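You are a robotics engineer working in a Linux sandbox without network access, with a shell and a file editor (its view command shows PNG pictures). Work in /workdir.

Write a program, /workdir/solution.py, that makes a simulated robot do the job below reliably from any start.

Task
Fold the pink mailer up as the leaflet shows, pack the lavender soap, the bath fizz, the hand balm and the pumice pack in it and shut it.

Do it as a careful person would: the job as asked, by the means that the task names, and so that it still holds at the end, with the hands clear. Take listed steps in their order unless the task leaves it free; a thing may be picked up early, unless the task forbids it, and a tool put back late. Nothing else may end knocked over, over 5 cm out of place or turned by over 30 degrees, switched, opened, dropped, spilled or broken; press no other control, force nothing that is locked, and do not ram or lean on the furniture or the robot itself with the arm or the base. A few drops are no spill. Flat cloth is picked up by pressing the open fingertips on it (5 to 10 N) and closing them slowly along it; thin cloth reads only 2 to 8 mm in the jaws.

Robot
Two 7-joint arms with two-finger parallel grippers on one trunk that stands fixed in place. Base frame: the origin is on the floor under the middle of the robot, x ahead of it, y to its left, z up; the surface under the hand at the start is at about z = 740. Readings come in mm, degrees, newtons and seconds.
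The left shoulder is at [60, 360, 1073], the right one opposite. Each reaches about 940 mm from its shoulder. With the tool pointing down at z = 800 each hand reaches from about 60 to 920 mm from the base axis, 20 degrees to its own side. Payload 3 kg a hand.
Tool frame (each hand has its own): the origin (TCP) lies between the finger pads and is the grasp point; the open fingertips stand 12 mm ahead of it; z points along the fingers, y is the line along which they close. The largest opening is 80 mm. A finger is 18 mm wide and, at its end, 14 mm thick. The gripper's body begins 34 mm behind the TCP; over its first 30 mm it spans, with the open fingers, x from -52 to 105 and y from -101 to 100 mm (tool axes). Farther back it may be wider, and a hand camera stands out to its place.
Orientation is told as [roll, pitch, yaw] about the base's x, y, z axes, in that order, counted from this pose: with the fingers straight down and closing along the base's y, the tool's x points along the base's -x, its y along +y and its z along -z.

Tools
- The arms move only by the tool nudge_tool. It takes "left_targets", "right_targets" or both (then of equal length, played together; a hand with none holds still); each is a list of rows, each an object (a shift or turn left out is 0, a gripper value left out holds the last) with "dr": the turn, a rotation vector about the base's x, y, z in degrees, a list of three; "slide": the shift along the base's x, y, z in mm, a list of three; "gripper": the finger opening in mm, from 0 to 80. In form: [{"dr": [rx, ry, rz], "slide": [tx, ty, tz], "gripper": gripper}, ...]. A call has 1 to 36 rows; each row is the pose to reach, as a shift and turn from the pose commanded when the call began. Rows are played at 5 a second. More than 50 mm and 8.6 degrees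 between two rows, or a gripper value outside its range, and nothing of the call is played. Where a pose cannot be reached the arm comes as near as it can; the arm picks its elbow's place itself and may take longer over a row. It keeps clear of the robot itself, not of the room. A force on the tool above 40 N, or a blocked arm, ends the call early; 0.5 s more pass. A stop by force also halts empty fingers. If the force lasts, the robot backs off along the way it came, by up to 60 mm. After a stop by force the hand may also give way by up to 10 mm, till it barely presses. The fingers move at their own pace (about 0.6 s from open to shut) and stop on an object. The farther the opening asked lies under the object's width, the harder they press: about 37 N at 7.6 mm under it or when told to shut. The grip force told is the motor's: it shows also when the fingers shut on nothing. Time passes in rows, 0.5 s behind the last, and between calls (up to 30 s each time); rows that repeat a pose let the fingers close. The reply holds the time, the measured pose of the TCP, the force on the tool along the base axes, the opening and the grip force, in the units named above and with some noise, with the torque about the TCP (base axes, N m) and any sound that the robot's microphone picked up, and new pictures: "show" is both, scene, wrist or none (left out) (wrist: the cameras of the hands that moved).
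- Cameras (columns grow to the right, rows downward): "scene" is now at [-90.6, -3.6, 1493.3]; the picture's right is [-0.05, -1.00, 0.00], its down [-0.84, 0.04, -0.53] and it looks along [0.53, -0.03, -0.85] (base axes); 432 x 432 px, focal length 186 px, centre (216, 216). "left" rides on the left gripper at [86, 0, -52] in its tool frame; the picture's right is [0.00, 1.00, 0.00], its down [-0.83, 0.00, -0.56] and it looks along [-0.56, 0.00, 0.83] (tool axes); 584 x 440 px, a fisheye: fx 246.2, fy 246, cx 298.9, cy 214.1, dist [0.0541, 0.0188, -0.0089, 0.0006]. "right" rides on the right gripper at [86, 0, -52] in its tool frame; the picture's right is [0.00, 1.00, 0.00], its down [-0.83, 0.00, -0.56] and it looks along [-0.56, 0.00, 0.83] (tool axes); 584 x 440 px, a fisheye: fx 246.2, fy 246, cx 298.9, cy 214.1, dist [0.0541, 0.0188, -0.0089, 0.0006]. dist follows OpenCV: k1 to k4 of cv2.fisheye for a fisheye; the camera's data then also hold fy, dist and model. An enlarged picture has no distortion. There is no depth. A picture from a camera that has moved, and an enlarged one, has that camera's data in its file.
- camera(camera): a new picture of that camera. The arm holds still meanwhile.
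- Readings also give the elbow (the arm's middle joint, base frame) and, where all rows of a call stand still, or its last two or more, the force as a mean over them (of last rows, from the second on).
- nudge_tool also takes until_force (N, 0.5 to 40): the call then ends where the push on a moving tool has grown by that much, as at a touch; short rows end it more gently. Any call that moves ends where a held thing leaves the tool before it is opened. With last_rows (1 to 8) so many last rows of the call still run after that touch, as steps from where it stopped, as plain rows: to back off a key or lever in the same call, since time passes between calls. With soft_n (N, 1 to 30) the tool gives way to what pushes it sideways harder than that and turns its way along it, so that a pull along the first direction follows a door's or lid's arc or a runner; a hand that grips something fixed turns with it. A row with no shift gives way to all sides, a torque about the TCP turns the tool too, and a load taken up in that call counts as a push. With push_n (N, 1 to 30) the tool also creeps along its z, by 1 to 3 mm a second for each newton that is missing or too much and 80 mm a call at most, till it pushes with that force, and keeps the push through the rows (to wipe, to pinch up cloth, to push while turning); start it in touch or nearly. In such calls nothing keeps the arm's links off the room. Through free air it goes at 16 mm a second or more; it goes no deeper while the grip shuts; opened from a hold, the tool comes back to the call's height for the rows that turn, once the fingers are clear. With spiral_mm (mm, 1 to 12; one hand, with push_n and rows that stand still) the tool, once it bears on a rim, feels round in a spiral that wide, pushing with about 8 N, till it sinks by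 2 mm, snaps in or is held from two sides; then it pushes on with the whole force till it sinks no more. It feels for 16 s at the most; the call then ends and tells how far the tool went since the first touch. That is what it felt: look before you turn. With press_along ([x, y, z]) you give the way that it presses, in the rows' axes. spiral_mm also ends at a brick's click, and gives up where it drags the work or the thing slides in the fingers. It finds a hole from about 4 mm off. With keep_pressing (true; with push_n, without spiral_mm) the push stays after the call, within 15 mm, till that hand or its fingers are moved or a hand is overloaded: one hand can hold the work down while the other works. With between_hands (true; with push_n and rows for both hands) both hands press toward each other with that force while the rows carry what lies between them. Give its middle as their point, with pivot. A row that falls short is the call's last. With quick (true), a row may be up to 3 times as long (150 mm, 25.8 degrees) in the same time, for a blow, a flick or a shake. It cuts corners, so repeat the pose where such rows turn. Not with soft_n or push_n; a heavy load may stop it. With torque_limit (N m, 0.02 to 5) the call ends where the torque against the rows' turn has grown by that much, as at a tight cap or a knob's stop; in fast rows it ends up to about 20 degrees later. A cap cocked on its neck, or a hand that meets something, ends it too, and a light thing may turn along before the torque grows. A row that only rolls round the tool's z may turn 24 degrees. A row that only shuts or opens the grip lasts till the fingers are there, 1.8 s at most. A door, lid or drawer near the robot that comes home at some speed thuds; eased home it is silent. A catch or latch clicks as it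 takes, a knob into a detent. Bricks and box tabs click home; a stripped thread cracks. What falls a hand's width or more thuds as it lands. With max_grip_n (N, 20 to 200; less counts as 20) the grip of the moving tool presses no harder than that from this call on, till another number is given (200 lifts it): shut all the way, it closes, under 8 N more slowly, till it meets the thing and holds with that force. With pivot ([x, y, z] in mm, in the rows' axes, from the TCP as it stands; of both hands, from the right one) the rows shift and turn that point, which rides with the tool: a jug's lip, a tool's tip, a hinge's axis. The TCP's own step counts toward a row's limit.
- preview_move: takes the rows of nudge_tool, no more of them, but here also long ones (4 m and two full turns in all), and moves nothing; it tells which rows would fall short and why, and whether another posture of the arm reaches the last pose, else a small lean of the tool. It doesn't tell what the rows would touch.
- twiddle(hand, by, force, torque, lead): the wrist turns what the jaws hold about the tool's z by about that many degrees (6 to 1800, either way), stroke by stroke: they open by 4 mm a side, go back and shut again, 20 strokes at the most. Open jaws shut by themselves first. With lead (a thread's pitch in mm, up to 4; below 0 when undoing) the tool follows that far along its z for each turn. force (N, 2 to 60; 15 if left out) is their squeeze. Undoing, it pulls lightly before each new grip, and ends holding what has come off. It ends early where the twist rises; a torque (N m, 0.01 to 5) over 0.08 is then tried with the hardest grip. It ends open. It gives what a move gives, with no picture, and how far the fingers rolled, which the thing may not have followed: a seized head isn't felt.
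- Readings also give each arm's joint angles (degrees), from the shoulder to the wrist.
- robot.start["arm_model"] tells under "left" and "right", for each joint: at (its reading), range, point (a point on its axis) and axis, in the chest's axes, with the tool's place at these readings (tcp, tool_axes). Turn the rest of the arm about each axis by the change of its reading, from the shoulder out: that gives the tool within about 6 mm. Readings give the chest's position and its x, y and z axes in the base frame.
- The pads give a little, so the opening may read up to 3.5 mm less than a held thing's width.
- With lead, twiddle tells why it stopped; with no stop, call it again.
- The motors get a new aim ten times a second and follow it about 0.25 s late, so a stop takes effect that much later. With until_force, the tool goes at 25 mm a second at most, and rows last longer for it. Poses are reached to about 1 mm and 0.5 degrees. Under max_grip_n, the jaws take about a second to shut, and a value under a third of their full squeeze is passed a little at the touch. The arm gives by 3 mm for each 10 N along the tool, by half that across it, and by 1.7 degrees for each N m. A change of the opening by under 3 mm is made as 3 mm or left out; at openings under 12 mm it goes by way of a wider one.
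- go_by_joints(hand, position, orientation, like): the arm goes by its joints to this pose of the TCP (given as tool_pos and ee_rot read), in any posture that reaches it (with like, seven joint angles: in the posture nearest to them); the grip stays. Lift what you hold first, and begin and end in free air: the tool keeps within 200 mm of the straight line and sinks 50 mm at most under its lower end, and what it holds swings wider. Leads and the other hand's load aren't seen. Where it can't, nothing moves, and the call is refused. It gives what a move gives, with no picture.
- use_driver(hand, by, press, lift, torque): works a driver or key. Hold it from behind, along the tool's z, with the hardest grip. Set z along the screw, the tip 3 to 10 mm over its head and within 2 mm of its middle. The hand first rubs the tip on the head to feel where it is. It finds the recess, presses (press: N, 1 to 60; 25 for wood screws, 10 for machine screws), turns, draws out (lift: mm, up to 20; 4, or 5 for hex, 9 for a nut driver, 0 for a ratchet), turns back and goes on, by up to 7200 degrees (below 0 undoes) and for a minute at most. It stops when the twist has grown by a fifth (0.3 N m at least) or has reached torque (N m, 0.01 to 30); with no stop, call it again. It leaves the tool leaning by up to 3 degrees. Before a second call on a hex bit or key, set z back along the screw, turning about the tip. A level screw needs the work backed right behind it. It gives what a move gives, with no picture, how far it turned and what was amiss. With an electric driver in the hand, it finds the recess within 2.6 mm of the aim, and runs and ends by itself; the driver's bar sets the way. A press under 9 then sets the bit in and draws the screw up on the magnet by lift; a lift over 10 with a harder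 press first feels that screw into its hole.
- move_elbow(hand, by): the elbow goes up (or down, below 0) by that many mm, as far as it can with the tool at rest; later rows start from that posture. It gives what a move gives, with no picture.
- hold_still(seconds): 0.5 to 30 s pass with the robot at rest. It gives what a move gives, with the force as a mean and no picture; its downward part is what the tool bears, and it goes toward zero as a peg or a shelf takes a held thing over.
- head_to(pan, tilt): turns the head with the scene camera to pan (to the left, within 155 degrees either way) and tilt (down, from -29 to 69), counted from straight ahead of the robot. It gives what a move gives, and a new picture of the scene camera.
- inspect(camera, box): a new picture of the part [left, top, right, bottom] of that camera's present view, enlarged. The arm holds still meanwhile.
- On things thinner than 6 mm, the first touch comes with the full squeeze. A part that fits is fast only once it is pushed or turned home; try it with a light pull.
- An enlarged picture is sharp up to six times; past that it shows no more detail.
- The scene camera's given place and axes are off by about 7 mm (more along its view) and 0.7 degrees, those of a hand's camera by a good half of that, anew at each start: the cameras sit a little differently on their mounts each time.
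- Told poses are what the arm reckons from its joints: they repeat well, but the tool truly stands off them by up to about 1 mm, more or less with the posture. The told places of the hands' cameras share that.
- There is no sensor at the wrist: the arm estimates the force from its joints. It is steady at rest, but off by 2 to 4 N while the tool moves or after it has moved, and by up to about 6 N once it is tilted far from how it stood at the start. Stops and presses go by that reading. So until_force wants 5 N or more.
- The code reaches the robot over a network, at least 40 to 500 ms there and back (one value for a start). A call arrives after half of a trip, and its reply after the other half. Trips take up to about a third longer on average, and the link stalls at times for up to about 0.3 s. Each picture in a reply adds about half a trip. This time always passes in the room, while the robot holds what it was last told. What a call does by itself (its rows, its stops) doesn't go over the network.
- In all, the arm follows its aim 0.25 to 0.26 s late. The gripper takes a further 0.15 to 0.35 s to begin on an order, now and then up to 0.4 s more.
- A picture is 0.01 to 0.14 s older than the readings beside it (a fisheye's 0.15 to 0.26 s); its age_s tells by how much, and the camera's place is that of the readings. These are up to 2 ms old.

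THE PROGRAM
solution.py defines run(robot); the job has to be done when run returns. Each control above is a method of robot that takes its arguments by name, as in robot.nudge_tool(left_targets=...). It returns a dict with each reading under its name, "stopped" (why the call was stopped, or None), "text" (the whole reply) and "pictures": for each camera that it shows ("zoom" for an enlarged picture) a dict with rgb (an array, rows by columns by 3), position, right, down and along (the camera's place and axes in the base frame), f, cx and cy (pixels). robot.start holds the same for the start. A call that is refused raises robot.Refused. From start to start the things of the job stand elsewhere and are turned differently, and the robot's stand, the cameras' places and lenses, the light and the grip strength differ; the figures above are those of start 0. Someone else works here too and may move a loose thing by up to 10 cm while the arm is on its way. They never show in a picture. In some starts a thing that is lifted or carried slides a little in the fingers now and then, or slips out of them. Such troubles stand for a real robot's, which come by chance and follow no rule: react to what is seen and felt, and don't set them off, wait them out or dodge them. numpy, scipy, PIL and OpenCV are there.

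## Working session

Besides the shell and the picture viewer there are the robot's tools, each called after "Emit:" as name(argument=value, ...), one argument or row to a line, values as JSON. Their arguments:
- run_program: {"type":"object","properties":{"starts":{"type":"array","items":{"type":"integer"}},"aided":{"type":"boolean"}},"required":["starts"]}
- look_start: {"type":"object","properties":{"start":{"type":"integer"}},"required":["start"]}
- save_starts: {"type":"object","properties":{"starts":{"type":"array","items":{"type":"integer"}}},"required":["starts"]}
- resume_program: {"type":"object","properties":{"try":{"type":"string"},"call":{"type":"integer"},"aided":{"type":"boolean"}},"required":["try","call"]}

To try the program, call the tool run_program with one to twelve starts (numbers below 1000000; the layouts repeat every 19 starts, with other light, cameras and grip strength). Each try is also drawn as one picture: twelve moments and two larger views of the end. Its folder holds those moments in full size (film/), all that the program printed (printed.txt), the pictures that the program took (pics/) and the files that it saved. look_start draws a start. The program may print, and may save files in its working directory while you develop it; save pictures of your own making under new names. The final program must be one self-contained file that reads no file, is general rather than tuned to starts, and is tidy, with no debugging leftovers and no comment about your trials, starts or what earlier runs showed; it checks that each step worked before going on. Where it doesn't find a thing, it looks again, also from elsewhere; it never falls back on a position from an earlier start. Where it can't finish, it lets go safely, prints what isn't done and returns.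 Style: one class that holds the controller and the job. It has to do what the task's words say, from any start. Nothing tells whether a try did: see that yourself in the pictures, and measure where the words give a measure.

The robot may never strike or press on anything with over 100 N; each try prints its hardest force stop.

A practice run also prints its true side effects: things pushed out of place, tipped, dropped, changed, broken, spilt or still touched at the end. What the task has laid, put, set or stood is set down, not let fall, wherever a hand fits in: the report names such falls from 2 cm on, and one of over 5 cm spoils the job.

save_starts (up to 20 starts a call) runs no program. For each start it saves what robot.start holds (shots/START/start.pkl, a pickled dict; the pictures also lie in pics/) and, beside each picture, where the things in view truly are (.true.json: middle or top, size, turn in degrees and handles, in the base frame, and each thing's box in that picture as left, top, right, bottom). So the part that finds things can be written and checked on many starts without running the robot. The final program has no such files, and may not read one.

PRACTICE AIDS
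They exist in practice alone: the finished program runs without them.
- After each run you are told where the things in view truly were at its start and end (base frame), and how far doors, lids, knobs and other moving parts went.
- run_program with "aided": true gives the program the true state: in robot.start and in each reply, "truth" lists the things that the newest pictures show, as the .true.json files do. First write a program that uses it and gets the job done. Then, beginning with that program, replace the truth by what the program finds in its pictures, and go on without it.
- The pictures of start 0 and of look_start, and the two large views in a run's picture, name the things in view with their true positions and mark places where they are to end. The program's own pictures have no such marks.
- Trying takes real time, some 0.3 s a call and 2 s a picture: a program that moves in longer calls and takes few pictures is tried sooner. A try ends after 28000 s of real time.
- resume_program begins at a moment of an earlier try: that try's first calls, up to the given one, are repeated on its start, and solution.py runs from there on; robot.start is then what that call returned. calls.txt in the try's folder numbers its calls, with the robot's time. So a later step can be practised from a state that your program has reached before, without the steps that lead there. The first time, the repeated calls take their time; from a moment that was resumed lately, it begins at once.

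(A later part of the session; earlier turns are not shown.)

```bash
cd /workdir; ls runs/069_start3; sed -n 80,90p runs/069_start3/calls.txt | cut -c1-400; for s in 0 1 2 3 5 6 7 8 9 13 14 16; do echo "== $s"; grep -n "NOTE" runs/069_start$s/log.txt | grep -v "heard: click$" | cut -c1-330 | head -8; done
```

```text
calls.txt
f01_take_stock.pkl
f02_take_stock.pkl
f03_clear_table.pkl
f04_lay_out.pkl
f05_lay_out.pkl
f06_prise_front.pkl
f07_insist.pkl
f08_prise_front.pkl
f09_insist.pkl
f10_insist.pkl
f11_insist.pkl
film
film.png
log.txt
pics
printed.txt
s00.pkl
s01.pkl
s02.pkl
s03.pkl
solution.py
80 131.1 s nudge_tool
81 133.6 s nudge_tool
82 135.8 s nudge_tool
83 139.1 s nudge_tool
84 143.3 s nudge_tool
85 144.9 s nudge_tool
86 146.4 s nudge_tool
87 147.8 s nudge_tool
88 149.3 s nudge_tool
89 150.9 s nudge_tool
90 154.1 s nudge_tool
== 0
134:152 t259 latch_side:1065 L[85 -8 41.6] F[0 -2 -0] w27 box[-1 -3 1 -0] to-=95 in-=41 fe-=93 li=8 fr=85 NOTE stopped in row 5 (left hand): the force on the tool passed its limit at 51 N (the readings are from after the stop); the commanded pose is now the measured one
== 1
== 2
40: 43 t58 set_aside:759 L[243 -214 34.5] F[0 1 -0] w29 box[1 0 0 -0]  NOTE stopped in row 5 (left hand): the held thing left the tool; the commanded pose is now the measured one
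93:104 t147 prise_front:890 L[-28 -131 0.2] F[0 -1 1] w0 box[-1 0 1 0]  NOTE stopped in row 8 (left hand): the force on the tool passed its limit at 40 N (the readings are from after the stop); the commanded pose is now the measured one
113:123 t200 raise_back:938 R[-13 70 60.6] F[-0 6 6] w10 q3=-121 box[-0 2 0 0] fr=140 ba=74 li=57 fe+=-10 NOTE stopped in row 12 (right hand): the force on the tool passed its limit at 44 N (the readings are from after the stop); the commanded pose is now the measured one
116:125 t203 raise_back:938 R[-13 65 61.4] F[-0 5 6] w0 q3=-120 box[2 2 0 -1] fr=140 ba=79 li=55 fe+=-9 NOTE stopped in row 2 (right hand): the force on the tool passed its limit at 46 N (the readings are from after the stop); the commanded pose is now the measured one
119:127 t206 raise_back:938 R[-13 64 62.2] F[-2 5 5] w0 q3=-120 box[2 2 0 -1] fr=139 ba=80 li=56 fe+=-8 NOTE stopped in row 2 (right hand): the force on the tool passed its limit at 47 N (the readings are from after the stop); the commanded pose is now the measured one
142:156 t250 prise_front:888 R[-6 73 36.6] F[-2 3 -1] w80 L[-29 -135 8.6] F[1 -1 0] w8 box[3 -185 2 2] ba=12 li=36 fr=86 NOTE stopped in row 14 (left hand): the force on the tool passed its limit at 42 N (the readings are from after the stop); the commanded pose is now the measured one
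== 3
77: 85 t145 pin_front:917 R[-27 -79 38.3] F[2 -1 0] w0 box[-1 7 2 -2] fr=53 ba=17 NOTE stopped in row 5 (left hand): the force on the tool passed its limit at 40 N (the readings are from after the stop); the commanded pose is now the measured one
79: 86 t146 pin_front:917 L[-9 6 8.9] F[-1 4 6] w80 box[-2 7 2 -3] fr=51 ba=17 NOTE stopped in row 4 (left hand): the force on the tool passed its limit at 40 N (the readings are from after the stop); the commanded pose is now the measured one
108:117 t216 pin_front:917 R[-28 -28 33.5] F[1 1 3] w0 box[2 -3 0 -0] fr=133 ba=13 NOTE stopped in row 11 (left hand): the force on the tool passed its limit at 40 N (the readings are from after the stop); the commanded pose is now the measured one
118:126 t235 raise_back:939 L[-9 60 52.0] F[2 6 2] w0 box[6 -18 0 -4] li=112 fr=145 ba=34 tu=-5 fe-=-23 NOTE stopped in row 5 (left hand): the force on the tool passed its limit at 45 N (the readings are from after the stop); the commanded pose is now the measured one
121:128 t238 raise_back:939 L[-6 58 52.2] F[2 5 3] w0 box[9 -18 0 -4] li=115 fr=146 ba=34 tu=-12 fe-=-24 NOTE stopped in row 2 (left hand): the force on the tool passed its limit at 55 N (the readings are from after the stop); the commanded pose is now the measured one
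124:130 t241 raise_back:939 L[-5 58 51.5] F[1 7 2] w0 box[9 -18 0 -4] li=115 fr=148 ba=32 tu=-11 fe-=-30 NOTE stopped in row 2 (left hand): the force on the tool passed its limit at 44 N (the readings are from after the stop); the commanded pose is now the measured one
== 5
22: 25 t25 set_aside:759 R[-508 -106 17.9] F[2 -2 2] w23 box[1 0 0 -0]  NOTE stopped in row 12 (right hand): the held thing left the tool; the commanded pose is now the measured one
95:106 t145 pin_front:917 R[-28 -29 36.4] F[-1 -1 2] w0 box[1 11 0 -1] fr=116 ba=17 NOTE stopped in row 11 (left hand): the arm was blocked (hand on something outside); the commanded pose is now the measured one
124:137 t211 pin_front:917 R[-26 -46 54.9] F[-1 -4 10] w9 box[1 27 0 -0] fr=70 ba=17 NOTE stopped in row 9 (right hand): the force on the tool passed its limit at 54 N (the readings are from after the stop); the commanded pose is now the measured one
127:139 t214 pin_front:917 R[-26 -46 54.4] F[2 -1 3] w0 box[-0 30 0 -1] fr=65 ba=18 NOTE stopped in row 3 (right hand): the force on the tool passed its limit at 59 N (the readings are from after the stop); the commanded pose is now the measured one
130:141 t216 pin_front:917 R[-25 -45 54.0] F[-1 -2 5] w0 box[0 31 0 -1] fr=64 ba=18 NOTE stopped in row 3 (right hand): the force on the tool passed its limit at 46 N (the readings are from after the stop); the commanded pose is now the measured one
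== 6
== 7
135:153 t288 latch_side:1065 L[87 -10 21.9] F[-1 2 0] w27 box[1 -1 1 -0] in-=58 to-=97 fr=86 NOTE stopped in row 5 (left hand): the held thing left the tool; the commanded pose is now the measured one
== 8
174:197 t328 latch_side:1065 R[81 -8 58.5] F[1 -0 6] w48 box[-0 -3 1 0] in+=56 fe+=97 to+=63 be+=86 ou+=52 li=4 fr=84 NOTE stopped in row 2 (right hand): the force on the tool passed its limit at 43 N (the readings are from after the stop); the commanded pose is now the measured one
177:199 t330 latch_side:1065 R[82 -7 59.2] F[1 -1 8] w40 box[-1 -1 1 0] in+=58 to+=60 be+=86 ou+=53 li=4 fr=85 NOTE stopped in row 4 (right hand): the force on the tool passed its limit at 50 N (the readings are from after the stop); the commanded pose is now the measured one
180:201 t333 latch_side:1065 R[80 -7 59.6] F[0 -3 8] w41 box[-1 -1 1 0] in+=59 fe+=86 to+=60 be+=86 ou+=52 li=3 fr=85 NOTE stopped in row 4 (right hand): the force on the tool passed its limit at 52 N (the readings are from after the stop); the commanded pose is now the measured one
203:226 t370 latch_side:1065 R[82 -7 57.5] F[0 -2 8] w50 box[-1 -2 1 1] in+=59 fe+=82 be+=85 ou+=45 to+=61 li=4 fr=85 NOTE stopped in row 3 (right hand): the force on the tool passed its limit at 56 N (the readings are from after the stop); the commanded pose is now the measured one
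206:228 t373 latch_side:1065 R[82 -6 58.6] F[-1 -3 8] w41 box[-2 -0 1 1] in+=58 fe+=85 be+=85 to+=62 ou+=48 li=4 fr=85 NOTE stopped in row 4 (right hand): the force on the tool passed its limit at 58 N (the readings are from after the stop); the commanded pose is now the measured one
209:230 t375 latch_side:1065 R[81 -4 59.2] F[-0 1 9] w41 box[-2 1 1 1] in+=59 fe+=84 be+=86 to+=60 ou+=48 li=4 fr=85 NOTE stopped in row 4 (right hand): the force on the tool passed its limit at 51 N (the readings are from after the stop); the commanded pose is now the measured one
232:255 t412 latch_side:1065 R[83 -7 58.2] F[1 1 8] w40 box[-2 -3 1 0] in+=59 fe+=87 be+=84 to+=62 ou+=46 li=5 fr=85 NOTE stopped in row 2 (right hand): the force on the tool passed its limit at 50 N (the readings are from after the stop); the commanded pose is now the measured one
235:257 t415 latch_side:1065 R[81 -6 58.5] F[0 -5 10] w41 box[-3 -2 1 0] in+=59 fe+=83 be+=84 ou+=45 to+=61 li=5 fr=85 NOTE stopped in row 4 (right hand): the force on the tool passed its limit at 58 N (the readings are from after the stop); the commanded pose is now the measured one
== 9
168:192 t337 latch_side:1065 R[87 -10 22.2] F[0 -2 4] w27 box[1 -2 1 0] in+=56 to+=99 fr=88 NOTE stopped in row 5 (right hand): the held thing left the tool; the commanded pose is now the measured one
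263:289 t510 tuck_in:1169 L[-29 -17 98.6] F[-1 0 2] w38 box[-0 0 0 -1] ba=91 tu=113 li=50 wi-=98 fr=90 wi+=103 NOTE stopped in row 6 (left hand): the held thing left the tool; the commanded pose is now the measured one
== 13
76: 84 t129 pin_front:917 L[-28 -33 37.0] F[-0 -0 -1] w0 box[4 28 1 -3] fr=87 ba=18 NOTE stopped in row 11 (right hand): the force on the tool passed its limit at 40 N (the readings are from after the stop); the commanded pose is now the measured one
87: 93 t148 let_go:431 R[-9 7 7.4] F[2 -1 -1] w80 box[4 33 0 -2] fr=62 ba=18 NOTE the left forearm leant on something, up to 46 N | hardest press of base, trunk or arm so far: 46 N | stopped in row 1 (left hand): the arm was blocked (forearm on something outside); the commanded pose is now the measured one
89: 94 t148 let_go:431 R[-9 7 7.4] F[2 -1 -1] w80 box[4 33 0 -2] fr=62 ba=18 NOTE the left forearm leant on something, up to 18 N | hardest press of base, trunk or arm so far: 46 N
91: 95 t150 let_go:432 R[-10 32 56.8] F[2 -0 -2] w80 box[4 36 18 -2] fr=62 ba=19 NOTE the left forearm leant on something, up to 28 N | hardest press of base, trunk or arm so far: 46 N
93: 96 t152 let_go:433 R[-9 36 86.4] F[2 -0 -2] w80 box[4 36 18 -2] fr=62 ba=19 NOTE the left forearm leant on something, up to 82 N | hardest press of base, trunk or arm so far: 79 N | stopped in row 3 (left hand): the arm was blocked (forearm on something outside); the commanded pose is now the measured one
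96:100 t154 prise_front:884 R[-12 1 87.7] F[2 1 -1] w80 L[-125 -308 274.3] F[-0 1 -1] w0 q3=137 box[-0 0 18 -0] fr=62 ba=19 NOTE the left forearm leant on something, up to 55 N | hardest press of base, trunk or arm so far: 79 N | stopped in row 2 (left hand): the arm was blocked (forearm on something outside); the commanded pose
99:101 t156 home:414 L[-126 -308 273.9] F[-0 0 -0] w0 q3=138 box[-0 0 18 -0] fr=62 ba=19 NOTE the left forearm leant on something, up to 52 N | hardest press of base, trunk or arm so far: 79 N | stopped in row 1 (left hand): the arm was blocked (forearm on something outside); the commanded pose is now the measured one
101:102 t157 home:414 L[-129 -314 279.5] F[-1 1 -1] w0 q3=139 box[-0 0 18 -0] fr=62 ba=19 NOTE the left forearm leant on something, up to 45 N | hardest press of base, trunk or arm so far: 79 N
== 14
125:143 t261 latch_side:1065 R[88 -9 22.3] F[-1 1 3] w27 box[0 -6 1 -0] in+=68 li=8 wi+=4 fr=83 NOTE stopped in row 5 (right hand): the held thing left the tool; the commanded pose is now the measured one
== 16
76: 84 t120 pin_front:917 L[-29 -76 39.7] F[1 -1 -2] w0 box[0 6 4 -1] fr=56 ba=17 NOTE stopped in row 5 (right hand): the force on the tool passed its limit at 40 N (the readings are from after the stop); the commanded pose is now the measured one
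91: 99 t161 home:414 L[-0 -239 185.4] F[1 1 1] w0 q3=112 R[-16 222 125.9] F[-2 1 -0] w0 q3=-100 box[2 12 0 -3] li=-9 ba=79 fr=85 NOTE right hand out of reach, approached as far as the arm can: row 2 (row 2: joint 6, 7 at its end (1 is at the shoulder); short by 21.0 mm and 8.0 degrees)
100:106 t172 let_go:432 R[-18 225 132.2] F[-1 1 -0] w16 q3=-99 box[2 12 0 -3] li=-9 ba=79 fr=85 NOTE right hand out of reach, approached as far as the arm can: row 1 (row 1: joint 6, 7 at its end (1 is at the shoulder); short by 7.0 mm and 0.0 degrees)
103:108 t175 let_go:432 R[-19 228 137.7] F[-2 1 -1] w32 q3=-98 box[2 12 0 -3] li=-9 ba=79 fr=85 NOTE right hand out of reach, approached as far as the arm can: row 1 (row 1: joint 6, 7 at its end (1 is at the shoulder); short by 8.0 mm and 0.0 degrees)
109:114 t178 let_go:432 R[-32 217 142.2] F[-2 -0 0] w48 q3=-96 box[-1 -0 0 -0] li=-9 ba=79 fr=85 NOTE right hand out of reach, approached as far as the arm can: row 1 (row 1: joint 6, 7 at its end (1 is at the shoulder); short by 8.0 mm and 0.0 degrees)
112:116 t180 let_go:432 R[-34 219 147.3] F[-1 0 0] w64 q3=-95 box[-1 -0 0 -0] li=-9 ba=79 fr=85 NOTE right hand out of reach, approached as far as the arm can: row 1 (row 1: joint 6, 7 at its end (1 is at the shoulder); short by 8.0 mm and 0.0 degrees)
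118:122 t184 let_go:432 R[-35 221 152.3] F[-2 -1 0] w80 q3=-94 box[-1 -0 0 -0] li=-9 ba=79 fr=85 NOTE right hand out of reach, approached as far as the arm can: row 1 (row 1: joint 6, 7 at its end (1 is at the shoulder); short by 8.0 mm and 0.0 degrees)
121:124 t185 let_go:432 R[-37 223 157.4] F[-2 -1 0] w80 q3=-93 box[-1 -0 0 -0] li=-9 ba=79 fr=85 NOTE right hand out of reach, approached as far as the arm can: row 1 (row 1: joint 6, 7 at its end (1 is at the shoulder); short by 8.0 mm and 0.0 degrees)
```

```bash
cd /workdir; echo == 8; awk '/^== 6/{p=1} p{print} /FAILED/{if(p) exit}' runs/069_start8/log.txt | cut -c1-230; echo == 6; awk '/^== 7/{p=1} p{print} /^== 8/{exit}' runs/069_start6/log.txt | cut -c1-230
```

```text
== 8
== 6 fold in the first back ear call 124 t=204
125 t207 free_front:965 L[-72 -52 24.6] F[1 1 0] w36 box[0 -1 0 0] fr=85 fe+=83 ba=73 
126 t208 free_front:967 L[-68 -53 113.4] F[0 -0 -1] w36 box[0 -1 0 0] fr=85 fe+=83 
# f10 steady_lid:1031 ok=1 seen 0.62 n426 cpu0.3 at[468 -5 -91] err[1.3 -0.2 -0.1] fr=85/85(0.8) ba=73/?(0.0) li=-7/?(0.1) fe+=82/83(0.3)
130 t212 take_lid:1024 L[-70 103 133.1] F[1 0 -3] w56 box[-0 -1 0 0] li=-9 fe+=83 ba=73 
131 t214 take_lid:1025 L[-70 103 133.6] F[1 -0 -0] w3 box[0 -1 1 0] li=-8 fe+=83 
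132 t217 steady_lid:1034 L[-70 57 142.7] F[2 -2 7] w3 box[-1 4 1 -0] li=-9 fe+=83 
# f11 steady_lid:1037 ok=1 seen 0.79 n382 cpu0.3 at[472 -4 -91] err[0.8 -0.4 0.2] fr=85/?(0.9) ba=94/?(0.0) li=-7/-9(0.2) fe+=81/83(0.1)
136 t222 fold_back_ear:1012 R[130 22 25.6] F[0 -1 2] w80 box[-0 -1 1 -0] fe+=83 li=-8 
137 t224 fold_back_ear:1013 R[95 -2 26.2] F[7 -3 3] w40 box[-8 -13 0 -4] li=-6 ba=90 
138 t228 fold_back_ear:1014 R[197 10 120.6] F[0 -1 2] w40 box[-2 -9 1 -1] li=-4 be+=44 ba=90 
139 t230 fold_back_ear:1015 R[193 22 26.4] F[1 -2 2] w80 box[-2 -8 1 -1] be+=44 li=-4 fe+=83 
140 t233 fold_back_ear:1016 R[129 26 26.6] F[29 -6 1] w80 box[-12 1 1 2] be+=111 fe+=83 wi+=10 li=-3 
142 t239 fold_back_ear:1018 R[198 10 99.8] F[1 -1 2] w80 box[-2 -2 0 0] li=-6 be+=83 fe+=83 
# f12 check_ear:987 ok=1 seen 0.79 n362 cpu0.5 at[471 -2 -90] err[0.9 -0.6 0.0] fr=83/?(0.9) ba=92/?(0.7) li=-5/-6(0.2) fe+=84/83(0.2) be+=84/83(0.5)
== 7 fold up the first side call 145 t=239
146 t243 lift_side:1052 L[-107 53 159.9] F[2 1 -4] w3 R[250 -10 44.2] F[-0 -1 3] w0 box[-5 -4 40 -1] li=-5 ba=92 ou-=3 
147 t244 lift_side:1053 R[206 -10 43.9] F[-0 -1 2] w0 box[-6 -4 41 -0] li=-5 ba=91 be+=83 fe+=83 
148 t245 lift_side:1054 L[-68 54 142.2] F[0 -0 4] w3 R[188 -10 56.9] F[-0 -1 1] w0 box[0 -5 1 -1] in+=9 to+=10 li=-4 ou+=32 fe+=82 be+=84 
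149 t248 lift_side:1056 R[122 -11 91.9] F[4 -2 2] w50 box[0 -5 1 -1] in+=12 to+=17 li=-4 
150 t250 lift_side:1057 R[80 -10 46.4] F[1 1 4] w50 box[-0 -5 0 -1] to+=86 in+=27 li=-4 fr=83 
151 t251 first_side:1092 L[-70 44 142.0] F[2 0 1] w3 box[-1 -3 0 -0] in+=24 fr=83 
152 t253 latch_side:1065 R[87 -10 22.9] F[-2 2 4] w27 box[-2 -1 0 -0] in+=69 li=3 fr=84 
153 t256 latch_side:1066 R[94 -10 18.2] F[-3 0 2] w9 box[-1 -0 1 -0] in+=110 to+=70 li=3 fr=84 
154 t258 latch_side:1069 R[94 -10 16.8] F[2 -6 28] w9 box[-1 -1 0 -0] in+=110 to+=70 li=3 fr=84 
155 t261 latch_side:1070 R[93 -10 17.6] F[-2 -1 2] w17 box[-1 -1 1 -0] in+=105 to+=70 li=3 fr=84 
156 t262 latch_side:1071 R[93 -9 17.1] F[-2 -2 21] w16 box[-2 -1 0 -0] in+=104 to+=71 li=3 fr=84 
157 t264 latch_side:1074 R[94 -10 18.0] F[-4 -1 2] w9 box[-1 -1 1 -0] in+=111 to+=69 li=3 fr=84 
158 t267 latch_side:1069 R[94 -9 17.1] F[3 -8 33] w9 box[-1 -1 0 -0] in+=111 to+=70 li=3 fr=84 
159 t269 latch_side:1070 R[94 -9 17.7] F[-1 -1 1] w17 box[-1 -1 1 -0] in+=105 to+=70 li=3 fr=84 
160 t271 latch_side:1071 R[93 -9 17.1] F[-1 -3 22] w16 box[-1 -1 0 -0] in+=105 to+=71 li=3 fr=84 
161 t273 latch_side:1074 R[94 -10 18.1] F[-3 0 2] w9 box[-1 -1 1 -0] in+=111 to+=69 li=3 fr=84 
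162 t275 latch_side:1069 R[94 -9 17.1] F[5 -9 33] w9 box[-1 -1 0 -0] in+=110 to+=70 li=3 fr=84 
163 t278 latch_side:1070 R[94 -9 17.4] F[-1 -2 2] w16 box[-1 -1 1 -0] in+=106 to+=70 li=3 fr=84 
164 t279 latch_side:1071 R[94 -9 17.1] F[-1 -4 24] w16 box[-1 -1 0 -0] in+=105 to+=70 li=3 fr=84 
165 t281 latch_side:1074 R[94 -10 17.9] F[-3 -2 2] w9 box[-1 -1 1 -0] in+=111 to+=69 li=3 fr=84 
166 t283 latch_side:1069 R[94 -9 17.1] F[3 -6 34] w9 box[-1 -1 0 -0] in+=110 to+=70 li=3 fr=84 
167 t285 latch_side:1070 R[94 -10 17.4] F[-1 -1 2] w17 box[-1 -1 1 -0] in+=105 to+=70 li=3 fr=84 
168 t287 latch_side:1071 R[94 -9 17.0] F[2 -3 23] w17 box[-1 -1 0 -0] in+=104 to+=71 li=3 fr=84 
169 t289 latch_side:1074 R[94 -10 17.9] F[-3 0 2] w9 box[-1 -1 1 -0] in+=111 to+=69 li=3 fr=84 
170 t290 latch_side:1075 R[101 -25 110.2] F[0 0 2] w30 box[-2 -1 1 -0] in+=66 to+=50 fe+=83 ou+=51 
171 t292 free_lid:1040 L[-71 52 143.0] F[1 -1 -3] w3 box[-2 -2 1 -0] in+=66 to+=50 fe+=83 ou+=51 be+=86 
172 t293 free_lid:1041 L[-71 52 143.0] F[1 -0 -3] w56 box[-2 -2 0 -0] in+=66 to+=50 fe+=83 ou+=51 be+=83 
173 t295 free_lid:1043 L[-189 -53 193.6] F[0 0 -1] w56 box[-3 -3 0 0] in+=66 to+=50 fe+=83 ou+=51 be+=83 fr=84 ba=80 
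174 t298 home:414 L[-330 -45 279.1] F[1 0 -1] w56 R[328 -39 280.4] F[-1 -1 2] w30 box[-3 -3 0 0] to+=50 in+=66 ou+=51 fe+=83 
  tidied left [-0 -29 5 154 3 55 2]
  tidied right [4 -29 0 154 0 55 5]
# f13 check_side:1085 ok=0 seen 0.24 n637 cpu0.3 at[471 -2 -90] err[3.3 -2.6 -0.5] fr=88/?(0.1) ba=90/?(0.0) li=-2/?(0.1) HELPED
!! FAILED fold up the first side RuntimeError('the side has sprung open')
== 6
== 7 fold up the first side call 146 t=250
147 t255 lift_side:1052 R[-108 54 159.1] F[-1 0 -3] w3 q3=73 L[250 -10 43.9] F[-1 2 -1] w0 box[-4 -3 38 -0] li=-5 ba=91 ou+=3 
148 t256 lift_side:1053 L[206 -9 44.1] F[-1 2 -0] w0 box[-5 -3 38 -0] li=-5 fe-=84 be-=85 ba=91 
149 t257 lift_side:1054 R[-68 54 143.6] F[0 0 6] w3 q3=72 L[189 -10 57.2] F[1 1 1] w0 box[2 -4 1 -1] in-=9 to-=10 ou-=33 li=-5 fe-=84 be-=85 
150 t260 lift_side:1056 L[122 -10 92.6] F[4 -0 -0] w50 box[2 -4 1 -1] in-=13 to-=18 li=-5 
151 t262 lift_side:1057 L[80 -11 45.9] F[0 0 3] w50 box[2 -4 0 -1] in-=19 li=-5 fr=84 
152 t263 first_side:1092 R[-68 44 143.3] F[2 -1 8] w3 box[2 -4 1 -0] in-=19 li=4 fr=84 
153 t264 latch_side:1065 L[87 -10 23.0] F[-2 -0 2] w26 box[0 -2 0 -1] in-=61 to-=95 li=4 fr=85 
154 t267 latch_side:1066 L[96 -9 18.9] F[2 -3 8] w9 box[1 -2 1 -1] in-=110 to-=70 li=3 fr=85 
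155 t270 latch_side:1069 L[95 -9 15.7] F[4 -5 22] w10 box[1 -2 0 -1] in-=97 to-=84 li=3 fr=88 NOTE heard: click
156 t272 latch_side:1070 L[96 -9 15.6] F[-1 -0 0] w16 box[1 -2 1 -1] in-=95 to-=84 li=3 fr=88 
157 t273 latch_side:1071 L[94 -10 14.7] F[0 -6 14] w16 box[1 -2 0 -1] li=3 fr=88 
158 t275 latch_side:1075 L[100 -25 110.4] F[-1 -1 -0] w30 box[1 -1 1 -0] li=3 
159 t276 free_lid:1040 R[-69 52 143.4] F[1 -1 2] w3 q3=71 box[1 -1 1 -0]  
160 t278 free_lid:1041 R[-69 52 143.3] F[-0 -1 -2] w56 q3=71 box[1 -1 0 -0]  
161 t281 free_lid:1043 R[-188 -52 192.1] F[-1 1 0] w56 q3=111 box[1 -1 0 -0] fr=88 ba=91 
162 t284 home:414 L[329 -44 280.0] F[1 0 0] w30 R[-329 -43 278.1] F[-1 0 -0] w56 q3=133 box[1 -0 0 -0]  
  tidied right [4 -29 0 154 0 55 4]
# f13 check_side:1085 ok=1 seen 0.85 n513 cpu0.3 at[475 2 270] err[2.6 0.1 -0.0] fr=87/?(0.9) ba=91/?(0.2) li=-1/?(0.4)
== 8 fold in the second front ear call 166 t=289
```

```bash
cd /workdir; echo == 7; awk '/^== 15/{p=1} p{print} /FAILED/{if(p) exit}' runs/069_start7/log.txt | cut -c1-230; echo == 6; awk '/^== 15/{p=1} p{print}' runs/069_start6/log.txt | cut -c1-230
```

```text
== 7
== 15 crease the wings and the tuck call 266 t=489
267 t496 take_lid:1024 L[-72 58 144.3] F[-2 3 -0] w56 box[-0 -2 0 0] li=-5 ba=90 fr=89 
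268 t498 take_lid:1025 L[-72 58 144.7] F[-1 3 1] w3 box[-0 -0 0 -0] li=-4 ba=90 fr=89 
269 t499 fold_flaps:1134 L[-72 52 145.1] F[-1 5 -1] w3 box[0 1 1 0] ba=90 fr=89 
270 t504 squeeze_wing:1111 R[115 108 107.6] F[-1 3 0] w45 box[1 0 1 0]  
271 t506 squeeze_wing:1112 R[59 48 108.2] F[-0 3 1] w45 box[-0 1 1 0] wi+=143 ba=90 
272 t509 squeeze_wing:1113 R[58 50 108.2] F[-3 4 -0] w6 box[1 1 1 0] wi+=172 ba=91 
273 t510 free_lid:1040 L[-72 53 145.0] F[-3 1 -2] w3 box[1 1 1 0] wi+=172 ba=91 
274 t512 free_lid:1041 L[-72 53 145.1] F[-4 2 -2] w56 box[1 1 0 0] wi+=172 ba=91 
275 t514 free_lid:1043 L[-190 -51 194.7] F[-0 1 -1] w56 box[0 1 1 0] wi+=172 ba=91 fr=90 
276 t517 squeeze_wing:1111 L[116 108 108.3] F[3 3 -1] w44 box[0 1 0 -0] wi+=172 ba=91 
277 t520 squeeze_wing:1112 L[58 48 107.8] F[5 1 2] w44 box[-2 -1 1 -1] wi+=172 wi-=145 
278 t523 squeeze_wing:1113 L[58 50 107.8] F[2 3 0] w8 box[0 1 1 -0] wi-=170 wi+=172 
280 t528 free_wing:1116 L[190 46 190.0] F[1 3 -2] w44 box[0 1 1 -0] wi+=172 ba=91 wi-=98 
281 t533 bend_tuck:1126 L[-10 75 200.9] F[0 1 1] w0 box[-1 1 1 -0] wi+=172 ba=91 wi-=98 
282 t536 bend_tuck:1127 L[-11 8 151.6] F[-5 11 13] w0 box[9 4 3 18] wi+=172 tu=8 li=26 wi-=98 ba=91 
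283 t538 bend_tuck:1128 L[-10 25 240.3] F[-1 2 1] w0 box[-0 0 3 1] wi+=172 tu=5 ba=90 fr=90 
284 t540 free_wing:1116 R[190 46 189.9] F[-1 3 -1] w44 box[-3 5 0 -0] tu=5 li=4 wi+=104 wi-=98 
285 t544 home:414 L[-329 -48 280.3] F[-1 2 1] w0 R[331 -45 280.3] F[-2 1 0] w44 box[-4 5 0 -0] wi-=98 wi+=104 tu=5 
# f22 fold_flaps:1145 ok=1 seen 0.75 n466 cpu0.9 at[484 5 270] err[2.3 0.5 0.3] fr=89/?(0.9) ba=89/?(0.0) li=4/?(0.8) tu=7/5(0.9) wi+=103/104(0.3) wi-=97/98(0.5)
!! FAILED crease the wings and the tuck RuntimeError('the flaps have sprung back')
== 6
== 15 crease the wings and the tuck call 262 t=445
263 t452 take_lid:1024 L[-72 56 144.7] F[0 1 0] w56 box[0 -3 0 0] li=-3 ba=90 fr=89 
264 t453 take_lid:1025 L[-72 56 144.9] F[-0 0 1] w3 box[-0 0 0 -0] ba=90 fr=89 
265 t454 fold_flaps:1134 L[-72 51 145.1] F[1 3 2] w3 box[-0 -0 1 0] ba=90 fr=89 
266 t460 squeeze_wing:1111 R[116 108 108.3] F[-0 -1 -4] w45 box[-0 -0 1 -0]  
267 t463 squeeze_wing:1112 R[58 49 108.4] F[1 -2 -5] w45 box[-1 0 1 -0] wi+=143 ba=90 
268 t465 squeeze_wing:1113 R[59 50 108.3] F[2 -0 -4] w6 box[0 -1 1 0] wi+=172 ba=90 
269 t466 free_lid:1040 L[-72 53 145.1] F[2 -0 -0] w3 box[-0 0 1 -0] wi+=172 ba=90 
270 t467 free_lid:1041 L[-72 53 145.3] F[-0 1 -0] w56 box[-0 -0 0 -0] wi+=172 ba=90 
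271 t470 free_lid:1043 L[-190 -52 195.7] F[-0 3 -0] w56 box[-0 -0 0 -0] wi+=172 ba=90 fr=89 
272 t473 squeeze_wing:1111 L[115 107 108.5] F[1 -1 1] w44 box[-0 -1 1 -0] wi+=172 ba=90 
273 t476 squeeze_wing:1112 L[58 48 108.0] F[1 -0 0] w44 box[-1 -1 1 -1] wi+=172 wi-=145 
274 t478 squeeze_wing:1113 L[58 50 107.8] F[-1 1 3] w7 box[1 -0 1 0] wi-=172 wi+=172 
276 t483 free_wing:1116 L[191 46 189.9] F[-0 1 -1] w44 box[1 -0 1 0] wi+=172 ba=90 wi-=99 
277 t488 bend_tuck:1126 L[-10 75 199.8] F[-1 1 1] w0 box[-1 -0 1 -0] wi+=172 ba=90 wi-=99 
278 t491 bend_tuck:1127 L[-10 4 148.1] F[-2 -0 5] w0 box[1 -3 0 3] wi+=172 tu=110 wi-=99 ba=91 
279 t492 bend_tuck:1128 L[-11 25 239.9] F[0 -0 -1] w0 box[-0 -1 1 1] wi+=172 tu=55 ba=90 fr=90 
280 t495 free_wing:1116 R[190 46 189.5] F[0 -2 -5] w44 box[-3 1 0 -1] tu=55 li=-3 wi+=104 wi-=98 
281 t498 home:414 L[-327 -48 280.4] F[-0 0 -1] w0 R[334 -45 279.4] F[-0 -1 1] w44 box[-3 1 0 -1] wi-=98 wi+=104 tu=55 
# f22 fold_flaps:1145 ok=1 seen 0.59 n509 cpu1.1 at[481 6 268] err[2.8 0.5 -0.1] fr=97/?(0.6) ba=89/?(0.0) li=-0/?(0.7) tu=43/55(0.0) wi+=107/104(0.4) wi-=98/98(0.5)
== 16 shut the lid call 284 t=498
285 t506 tuck_in:1163 L[-31 72 194.1] F[1 -0 0] w60 R[230 82 104.4] F[0 2 -1] w80 box[1 -3 0 0] tu=55 li=-3 wi-=98 wi+=104 ba=90 
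286 t509 tuck_in:1165 L[-30 31 159.0] F[1 1 3] w60 box[1 -3 0 0] tu=74 li=13 wi-=98 wi+=103 ba=91 fr=90 
287 t511 tuck_in:1166 L[-30 0 133.0] F[-0 -1 5] w50 box[1 -3 0 0] tu=92 li=30 wi-=98 wi+=103 ba=91 fr=90 
288 t512 tuck_in:1167 L[-30 -12 122.2] F[-1 -1 4] w42 box[1 1 0 -1] tu=89 li=41 wi-=98 fr=90 wi+=103 ba=91 
289 t517 tuck_in:1168 R[10 60 42.4] F[-2 5 -1] w80 box[1 0 0 -1] ba=91 tu=91 li=40 wi-=98 wi+=103 
290 t519 tuck_in:1169 L[-30 -18 97.1] F[-1 -7 4] w38 box[0 1 0 -1] ba=91 tu=114 li=54 wi-=98 fr=90 wi+=103 
291 t521 tuck_in:1170 L[-29 -25 82.7] F[-2 -3 3] w38 box[1 -0 0 -0] ba=91 tu=112 li=62 wi-=98 fr=90 
292 t522 tuck_in:1171 L[-30 -28 78.4] F[1 -1 3] w38 box[0 -0 0 0] ba=91 tu=111 li=65 wi-=98 fr=90 
293 t525 tuck_in:1172 R[200 92 64.8] F[0 -0 -1] w80 box[1 4 0 0] tu=105 li=66 wi-=98 fr=89 ba=91 
294 t527 shut:1186 L[-30 -53 65.6] F[-2 1 1] w58 box[0 -2 0 1] tu=94 fr=89 li=85 wi-=98 ba=91 
295 t529 shut:1187 L[-30 -53 57.2] F[-4 -4 13] w57 box[0 -2 0 1] fr=89 tu=88 li=92 wi-=98 ba=91 
297 t535 shut:1190 L[-31 -54 112.6] F[1 -1 -0] w58 box[0 -2 0 1] li=92 fr=89 tu=88 wi-=98 
298 t541 home:414 L[-321 -61 280.0] F[-1 -0 1] w58 R[338 -40 280.1] F[-2 -0 3] w80 box[0 -2 0 1] wi-=98 
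  tidied right [4 -29 0 154 0 55 5]
# f23 shut:1193 ok=1 seen 0.76 n433 cpu0.7 at[481 7 269] err[2.5 0.8 -0.1] fr=105/?(0.8) ba=92/?(0.0) li=79/?(0.8) tu=90/?(0.7) wi+=101/?(0.3) wi-=95/98(0.3)
== end call 302 t=543
```

```bash
cd /workdir; for i in 1 2 3 4 5 6 7 8; do echo "--- e$i"; head -c 900 dev/e$i.py; done 2>/dev/null | head -120; for r in 062 063 064 065 066 067 068; do echo "== $r"; cut -c1-170 runs/${r}_start5/log.txt | head -14; done
```

```text
--- e1
def run(robot):
    s=setup(robot); s.place=np.array([474,0,-89.]); hand=s.worker
    def astride(x, z, gap=0, tilt=0): return about((x,0,z+47),Y_AXIS,-tilt)@pointing((x, -10, z)), gap
    def show(tag):
        _,f=true_state(s.robot.truth); e=s.end
        both(tag,'z%.1f'%s.tip_height(hand),'F',ints(s.reply[hand+'_wrist_force']),'w%.1f g%.0f'%(s.reply[hand+'_width'],s.reply[hand+'_gripper_force']),'out %.1f top %.1f in %.1f sum %.1f'%(f['outer'+e],f['top'+e],f['inner'+e],f['outer'+e]+f['top'+e]+f['inner'+e]),s.clicks)
    s.move(hand, astride(93, 15, 26), astride(93, 15.5, 10), astride(94, 16.5), *[astride(95, 17.5)] * 2, step=3, max_grip_n=200); show('pinch')
    s.move(hand, *[astride(95, 17.5)] * 2, step=2.5,max_grip_n=20); show('eased')
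    for z in (12,10,8,6):
        s.move(hand, *[astride(95, z)] * 2, step=2.5); show('pinched press %d'%z)
    s.move(hand, *[astride(95, 6, 16)]--- e2
def run(robot):
    b=Dev(robot); B=b.frame()
    dR=(0,-sd(20),-cd(20))
    b.play({'right':[B@hand((0,42,60),dR,(0,1,0))],'left':[B@hand((-30,-160,100))]},{'left':0,'right':80})
    b.mv('right',hand((0,42,12),dR,(0,1,0)))
    b.press('right',6); b.st('hold','right')
    X=-25
    for pre in (1.5,3.5):
        b.see('a'); b.frame()
        b.mv('left',hand((X,-128,7)))
        z0=b.press('left',0); b.st('touch','left')
        y=-119+pre
        b.mv('left',[hand((X,-128,z0+0.3)),hand((X,y,z0+.3))]+[hand((X,y,z0+.3))]*2,mm=4); b.st('in','left')
        r=-y-9-51.5
        for a in (5,15,30):
            b.mv('left',hand((X,-51.5-9-r*cd(a),z0+.3+r*sd(a))),mm=2); b.st('arc','left')
            b.see(a)
        if b.angles(robot.camera(camera='scene')).get('fw',0)>10: break
    b.see('z',zoom=120)
    b.see('z',cam='left',zoom=60,at=(X,-90,10))
--- e3
def run(robot):
    b=Dev(robot); B=b.frame()
    dR=(0,-sd(20),-cd(20))
    b.play({'right':[B@hand((0,42,60),dR,(0,1,0))],'left':[B@hand((-30,-160,100))]},{'left':0,'right':80})
    b.mv('right',hand((0,42,12),dR,(0,1,0)))
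    b.press('right',8); b.st('hold','right')
    X=-15
    def trial(name,H,pre,k,step):
        b.see('a'); b.frame(b.seen)
        b.mv('left',[H(-116,30),H(-116,4)]); b.mv('left',[H(-116,0.7)]*2,mm=1.5); b.st('low','left')
        path=[H(-112,.7),H(-110+pre,.7)]
        for a in np.arange(1,12)*2.:
            r=58.4-pre-k*a; path.append(H(-51.6-r*cd(a),.7+r*sd(a)))
        b.mv('left',path[:2]+path[1+step::step],mm=10); b.st(name,'left'); b.see(name)
        if b.A.get('fw',0)>5:
            b.see('z',cam='left',zoom=60,at=(X,-90,10))
        b.sh('left',(0,-25,0)); b.see('released')
    Hx=lambda y,z: hand((X,y,z),off=(-9,0,12))
    trial('x slow',Hx,1,.2,1)
  --- e4
def run(robot):
    b=Dev(robot); B=b.frame()
    dR=(0,-sd(26),-cd(26)); X=-5; W=50
    Hp=lambda y,z,t: hand((X,y,z),(0,sd(t),-cd(t)),cam=(-1,0,0),off=(0,-W/2,12))
    Hy=lambda y,z:Hp(y,z,0)
    b.play({'right':[B@hand((0,70,60),dR,(0,1,0))],'left':[B@Hp(-150,100,3)]},{'left':W,'right':80})
    b.mv('right',hand((0,70,12),dR,(0,1,0)))
    b.press('right',6); b.st('hold','right')
    for pre in (1.5,3):
        b.mv('left',[Hp(-115,30,3),Hp(-115,5,3)]); b.mv('left',[Hp(-115,1,3)]*2,mm=1.5); b.st('low','left')
        b.see('a')
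        y=-110+pre
        b.mv('left',[Hp(-112,1,3),Hp(y,1,3)]+[Hp(y+z*.15,1+z,3+z*2) for z in np.arange(1,16,1.5)],mm=10); b.st('scoop','left'); b.see('s')
        if b.A.get('fw',0)+b.A.get('bw',0)>5: break
        b.sh('left',(0,-20,10))
    else: raise RuntimeError('no')
    y+=2.2
    b.mv('left',[Hp(y+6,12,36)],mm=3); b.st('under','left'); b.see('u',zoom=--- e5
def run(robot):
    b=Dev(robot); B=b.frame()
    dR=(0,-sd(26),-cd(26)); X=-28; W=50
    off=(0,-W/2,12)
    Hp=lambda y,z,t: hand((X,y,z),(0,sd(t),-cd(t)),cam=(-1,0,0),off=off)
    b.play({'right':[B@hand((-10,70,60),dR,(0,1,0))],'left':[B@Hp(-150,100,3)]},{'left':W,'right':80})
    b.mv('right',hand((-10,70,12),dR,(0,1,0)))
    b.press('right',7); b.st('hold','right')
    def log(tag):
        A=b.angles(); F=b.B[:3,:3].T@b.force('left')
        print('  ',tag,'at',b.tip('left',off)[1:].round(1),'F',F[1:].round(1),'w',b.last['left_width'],'fw',A.get('fw'),'bw',A.get('bw'))
    def trial(pre,t0,k):
        b.mv('left',[Hp(-115,30,t0),Hp(-115,5,t0)]); b.see('%s %s'%(off,pre)); b.frame(b.seen)
        z0=.6+14*sd(t0)
        y=-110+pre
        b.mv('left',[Hp(-114,z0+1,t0),Hp(-113,z0,t0),Hp(y,z0,t0)]+[Hp(y+k*z,z0+z,t0) for z in (1,2.5,4,6,8)],mm=4); log('8')
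        b.mv('left',[Hp(y+k*z--- e6
def run(robot):
    b=Dev(robot); B=b.frame()
    dR=(0,-sd(26),-cd(26)); X=-28
    off=(0,14,12)
    Hp=lambda y,z,t: hand((X,y,z),(0,sd(t),-cd(t)),cam=(-1,0,0),off=off)
    b.play({'right':[B@hand((-10,70,60),dR,(0,1,0))],'left':[B@Hp(-150,100,3)]},{'left':0,'right':80})
    b.mv('right',hand((-10,70,12),dR,(0,1,0)))
    b.press('right',7); b.st('hold','right')
    def log(tag):
        A=b.angles(); F=b.B[:3,:3].T@b.force('left')
        print('  ',tag,'at',b.tip('left',off)[1:].round(1),'F',F[1:].round(1),'fw',A.get('fw'),'bw',A.get('bw'))
    b.mv('left',[Hp(-115,30,0),Hp(-115,5,0)]); b.see('a'); b.frame(b.seen)
    def P(a):
        r=161.6-5.5-a*.08; z=.5+r*sd(a)
        return Hp(51.6-r*cd(a),z,min(1.8*(z-.5),20+.45*z,48))
    b.mv('left',[Hp(-114,1.5,0),Hp(-113,.5,0),P(0),P(0)],mm=4); log('0')
    b.mv('left',[P(a) for a in np.arange(0,5.1,.5)]+[P(a) for a in np.arange(6,15.1,1.--- e7
def run(robot):
    b=Dev(robot); b.free(); b.see('a'); B=b.frame(b.seen)
    dR=(0,-sd(26),-cd(26)); X=-28
    b.mv('right',hand((-20,100,12),dR,(0,1,0))); b.press('right',7)
    def Q(a,r=47):
        t=np.interp(a,[40,90,130,170],[38,30,15,0])
        return hand((X,-51.6-r*cd(a)-1.4*sd(a),1.4+r*sd(a)-1.4*cd(a)),(0,sd(t),-cd(t)),off=(-7.5,0,11.5))
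    def log(tag):
        A=b.angles(); F=b.B[:3,:3].T@b.force('left')
        print('  ',tag,'F',F[1:].round(1),'fw',A.get('fw'),'bw',A.get('bw'),b.truth()['pink mailer']['centre'])
    b.mv('left',[hand((X,-150,60)),T((0,-30,0))@Q(45)]); a0=45
    for goal in (100,125,150,165,176):
        b.mv('left',[Q(a) for a in np.arange(a0,goal,5)]+[Q(goal)]); log(goal)
        a0=goal*.5-5
        b.mv('left',[Q(a) for a in np.arange(goal-5,a0,-8)]+[T((0,-8,0))@Q(a0)]); log('back'); b.frame()
== 062
  1 t250 run:1283 R[92 -9 17.5] F[-3 0 4] w20 box[1 0 1 0] in+=82 to+=84 fr=84 
18 z17.5 F [0 3 4] w20.2 out 88.9 top 84.0 in 82.1 sum 255.0 0
  2 t251 run:1284 R[92 -9 17.5] F[-3 1 12] w20 box[1 0 0 0] in+=83 to+=84 fr=84 
press z17.5 F [1 3 12] w20.0 out 88.9 top 83.5 in 83.0 sum 255.4 0
  3 t254 run:1285 R[95 -9 17.2] F[2 1 2] w9 box[-0 1 1 0] in+=112 to+=68 fr=84 NOTE stopped in row 3 (right hand): the held thing left the tool; the commanded pose is now
    q [-18 19 41 136 83 36 -145] [-7 32 33 135 -47 24 66]
== 063
  1 t250 run:1297 R[92 -9 17.5] F[-3 0 4] w20 box[1 0 1 0] in+=82 to+=84 fr=84 
18 z17.5 F [0 3 4] w20.2 out 88.9 top 84.0 in 82.1 sum 255.0 0
  2 t251 run:1298 R[92 -9 17.5] F[-3 1 12] w20 box[1 0 0 0] in+=83 to+=84 fr=84 
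press z17.5 F [1 3 12] w20.0 out 88.9 top 83.5 in 83.0 sum 255.4 0
  3 t254 run:1299 R[95 -9 17.2] F[3 2 0] w9 box[-0 1 1 0] in+=112 to+=68 fr=84 NOTE stopped in row 3 (right hand): the held thing left the tool; the commanded pose is now
    q [-18 18 41 136 83 36 -145] [-6 32 33 135 -48 24 66]
  4 t255 run:1299 L[-72 45 144.3] F[0 -3 -2] w3 box[-0 0 1 0] in+=105 to+=70 fr=84 
  5 t256 run:1299 R[93 -9 16.8] F[2 2 10] w14 box[-0 0 0 0] in+=104 to+=71 fr=84 
14 z16.8 F [2 -2 10] w14.2 out 89.6 top 71.0 in 104.4 sum 265.0 0
  6 t257 run:1300 R[95 -9 17.0] F[3 -1 10] w9 box[-1 0 1 0] in+=110 to+=70 fr=84 
0 z17.0 F [-0 -3 10] w9.2 out 89.9 top 69.9 in 110.2 sum 270.0 0
  7 t258 run:1301 R[94 -9 17.0] F[3 -2 16] w9 box[-1 0 1 0] in+=110 to+=70 fr=84 
0 press z17.0 F [-2 -4 16] w9.2 out 89.9 top 69.8 in 110.3 sum 270.0 0
  8 t261 run:1302 R[94 -9 17.2] F[-0 1 0] w16 box[-0 1 1 0] in+=104 to+=71 fr=84 
== 064
  1 t250 run:1297 R[93 -9 18.2] F[-2 -1 8] w16 box[1 0 0 0] in+=97 to+=74 fr=84 
14 z18.2 F [-1 2 8] w15.8 out 89.5 top 74.1 in 97.2 sum 260.8 0
  2 t252 run:1298 R[93 -9 16.7] F[-0 -0 14] w16 box[1 0 0 0] in+=98 to+=73 fr=84 
press z16.7 F [-0 0 14] w15.8 out 89.8 top 73.2 in 98.3 sum 261.3 0
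  3 t253 run:1300 R[93 -9 16.8] F[-2 -1 15] w16 box[1 0 0 0] in+=99 to+=72 fr=84 
tilt 1 z16.8 F [-1 2 15] w15.7 out 90.1 top 72.5 in 99.1 sum 261.7 0
  4 t254 run:1300 R[93 -9 16.8] F[-4 -1 15] w16 box[1 0 0 0] in+=100 to+=72 fr=84 
tilt 2 z16.8 F [-1 4 15] w15.7 out 90.4 top 71.9 in 99.9 sum 262.2 0
  5 t255 run:1300 R[93 -9 16.8] F[-4 -1 14] w16 box[1 0 0 0] in+=100 to+=72 fr=84 
tilt 3 z16.8 F [-1 4 14] w15.8 out 90.4 top 71.7 in 100.4 sum 262.5 0
  6 t256 run:1300 R[93 -9 16.8] F[-7 -2 14] w16 box[1 0 0 0] in+=101 to+=72 fr=84 
tilt 4 z16.8 F [-2 7 14] w16.0 out 90.3 top 71.5 in 100.8 sum 262.6 0
  7 t257 run:1300 R[94 -9 16.8] F[-7 -2 14] w16 box[1 0 0 0] in+=102 to+=71 fr=84 
tilt 5 z16.8 F [-2 7 14] w15.8 out 90.2 top 71.2 in 101.8 sum 263.2 0
== 065
  1 t250 run:1294 R[200 -25 199.2] F[-1 -1 -1] w50 box[-1 0 1 -0] ba=92 in+=32 
  2 t251 free_lid:986 L[-72 53 144.3] F[-1 -4 3] w3 box[-1 1 0 -0] ba=91 in+=32 
  3 t252 free_lid:987 L[-72 53 144.2] F[1 -4 -2] w56 box[-0 1 0 0] li=-4 ba=82 in+=32 
  4 t255 free_lid:988 L[-190 -52 193.0] F[-1 -0 0] w56 box[-1 1 0 0] in+=32 to+=50 ou+=50 fe+=84 be+=83 
  5 t257 run:1298 L[-190 -0 18.4] F[0 -0 -1] w80 box[-1 1 0 0] in+=32 to+=50 fr=84 
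  9 t259 run:1302 L[-189 -0 98.4] F[-0 -3 -2] w80 box[-1 1 0 0] in+=32 to+=50 li=-4 
 10 t261 run:1298 L[-44 0 14.3] F[0 -1 -0] w80 box[65 -60 10 -3] ba=23 in+=32 li=-5 fr=82 
 14 t264 run:1302 L[-45 -0 97.7] F[-1 -2 -2] w80 box[66 -50 31 -2] in+=32 fr=79 to+=50 fe+=84 
== 066
  1 t250 run:1294 R[250 -25 249.5] F[-2 -1 -0] w50 box[-1 0 0 -0] ba=92 fr=84 
  2 t251 free_lid:986 L[-72 53 144.5] F[-3 -7 3] w3 box[-0 1 0 -0] ba=91 fr=84 
  3 t253 free_lid:987 L[-72 53 144.4] F[-2 -6 -2] w56 box[-0 1 0 0] li=-3 ba=83 fr=84 
  4 t256 free_lid:988 L[-190 -52 192.8] F[-1 -0 -1] w56 box[-1 1 0 0] in+=32 to+=50 
  5 t260 run:1298 L[-79 -9 73.3] F[-1 -1 -2] w80 q3=124 box[-1 1 0 0] fr=84 li=-3 ba=81 
== 067
  1 t250 run:1297 R[95 -10 17.5] F[-3 1 -0] w9 box[-1 1 1 -0] in+=109 to+=71 fr=84 
pinch z17.5 F [1 3 -0] w9.2 out 90.0 top 71.1 in 109.0 sum 270.1 0
  2 t252 run:1299 R[95 -9 17.4] F[2 -5 23] w9 box[-1 1 0 -0] in+=109 to+=71 li=3 fr=84 
pinched press 10 z17.4 F [-5 -2 23] w9.2 out 90.1 top 71.4 in 108.8 sum 270.3 0
  3 t253 run:1299 R[95 -9 17.3] F[1 -6 28] w9 box[-1 1 0 -0] in+=108 to+=72 li=3 fr=84 
pinched press 7 z17.3 F [-6 -1 28] w9.2 out 90.1 top 72.0 in 108.2 sum 270.3 0
  4 t254 run:1299 R[94 -9 17.1] F[1 -8 32] w9 box[-1 1 0 -0] in+=106 to+=74 li=3 fr=84 
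pinched press 5 z17.1 F [-8 -2 32] w9.2 out 90.0 top 74.0 in 106.3 sum 270.3 0
  5 t256 run:1300 R[95 -9 17.1] F[-0 0 0] w16 box[-0 0 1 0] in+=104 to+=75 fr=84 
open z17.1 F [0 0 0] w16.2 out 89.7 top 75.0 in 104.1 sum 268.8 0
  6 t258 run:1302 R[94 -9 14.8] F[-2 1 7] w16 box[-1 1 0 0] li=3 fr=88 NOTE heard: click
press 12 z14.8 F [1 2 7] w16.2 out 89.5 top 90.8 in 88.5 sum 268.8 1
  7 t259 run:1302 R[94 -9 14.8] F[-0 -1 15] w16 box[-1 1 0 0] li=3 fr=88 
press 9 z14.8 F [-1 0 15] w16.2 out 89.5 top 90.8 in 88.5 sum 268.8 1
== 068
  1 t250 run:1297 R[95 -10 17.5] F[-3 1 -0] w9 box[-1 1 1 -0] in+=109 to+=71 fr=84 
pinch z17.5 F [1 3 -0] w9.2 g32 out 90.0 top 71.1 in 109.0 sum 270.1 0
  2 t252 run:1298 R[95 -10 17.6] F[-1 0 0] w9 box[-1 1 1 -0] in+=109 to+=71 fr=84 
eased z17.6 F [0 1 0] w9.2 g19 out 90.0 top 71.1 in 109.0 sum 270.1 0
  3 t253 run:1300 R[95 -9 17.4] F[-0 -4 16] w9 box[-1 1 0 -0] in+=109 to+=71 fr=84 
pinched press 12 z17.4 F [-4 0 16] w9.4 g20 out 90.0 top 71.4 in 108.7 sum 270.1 0
  4 t254 run:1300 R[95 -9 17.0] F[3 -5 21] w9 box[-1 1 0 -0] in+=104 to+=76 li=3 fr=84 
pinched press 10 z17.0 F [-5 -3 21] w9.4 g20 out 90.0 top 76.5 in 103.8 sum 270.3 0
  5 t255 run:1300 R[94 -9 15.9] F[0 -5 22] w9 box[-1 1 0 -0] in+=99 to+=82 li=3 fr=86 NOTE heard: click
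pinched press 8 z15.9 F [-5 -0 22] w9.4 g20 out 90.0 top 81.6 in 98.9 sum 270.5 1
  6 t256 run:1300 R[94 -9 15.5] F[1 -4 25] w9 box[-1 1 0 -0] in+=96 to+=84 li=3 fr=88 
pinched press 6 z15.5 F [-4 -1 25] w9.4 g21 out 90.0 top 84.0 in 96.5 sum 270.5 1
  7 t258 run:1301 R[95 -9 15.6] F[-1 -1 0] w16 box[-1 1 1 -0] in+=95 to+=84 li=3 fr=88 
open z15.6 F [-1 1 0] w16.4 g0 out 89.5 top 84.4 in 94.8 sum 268.7 1
```

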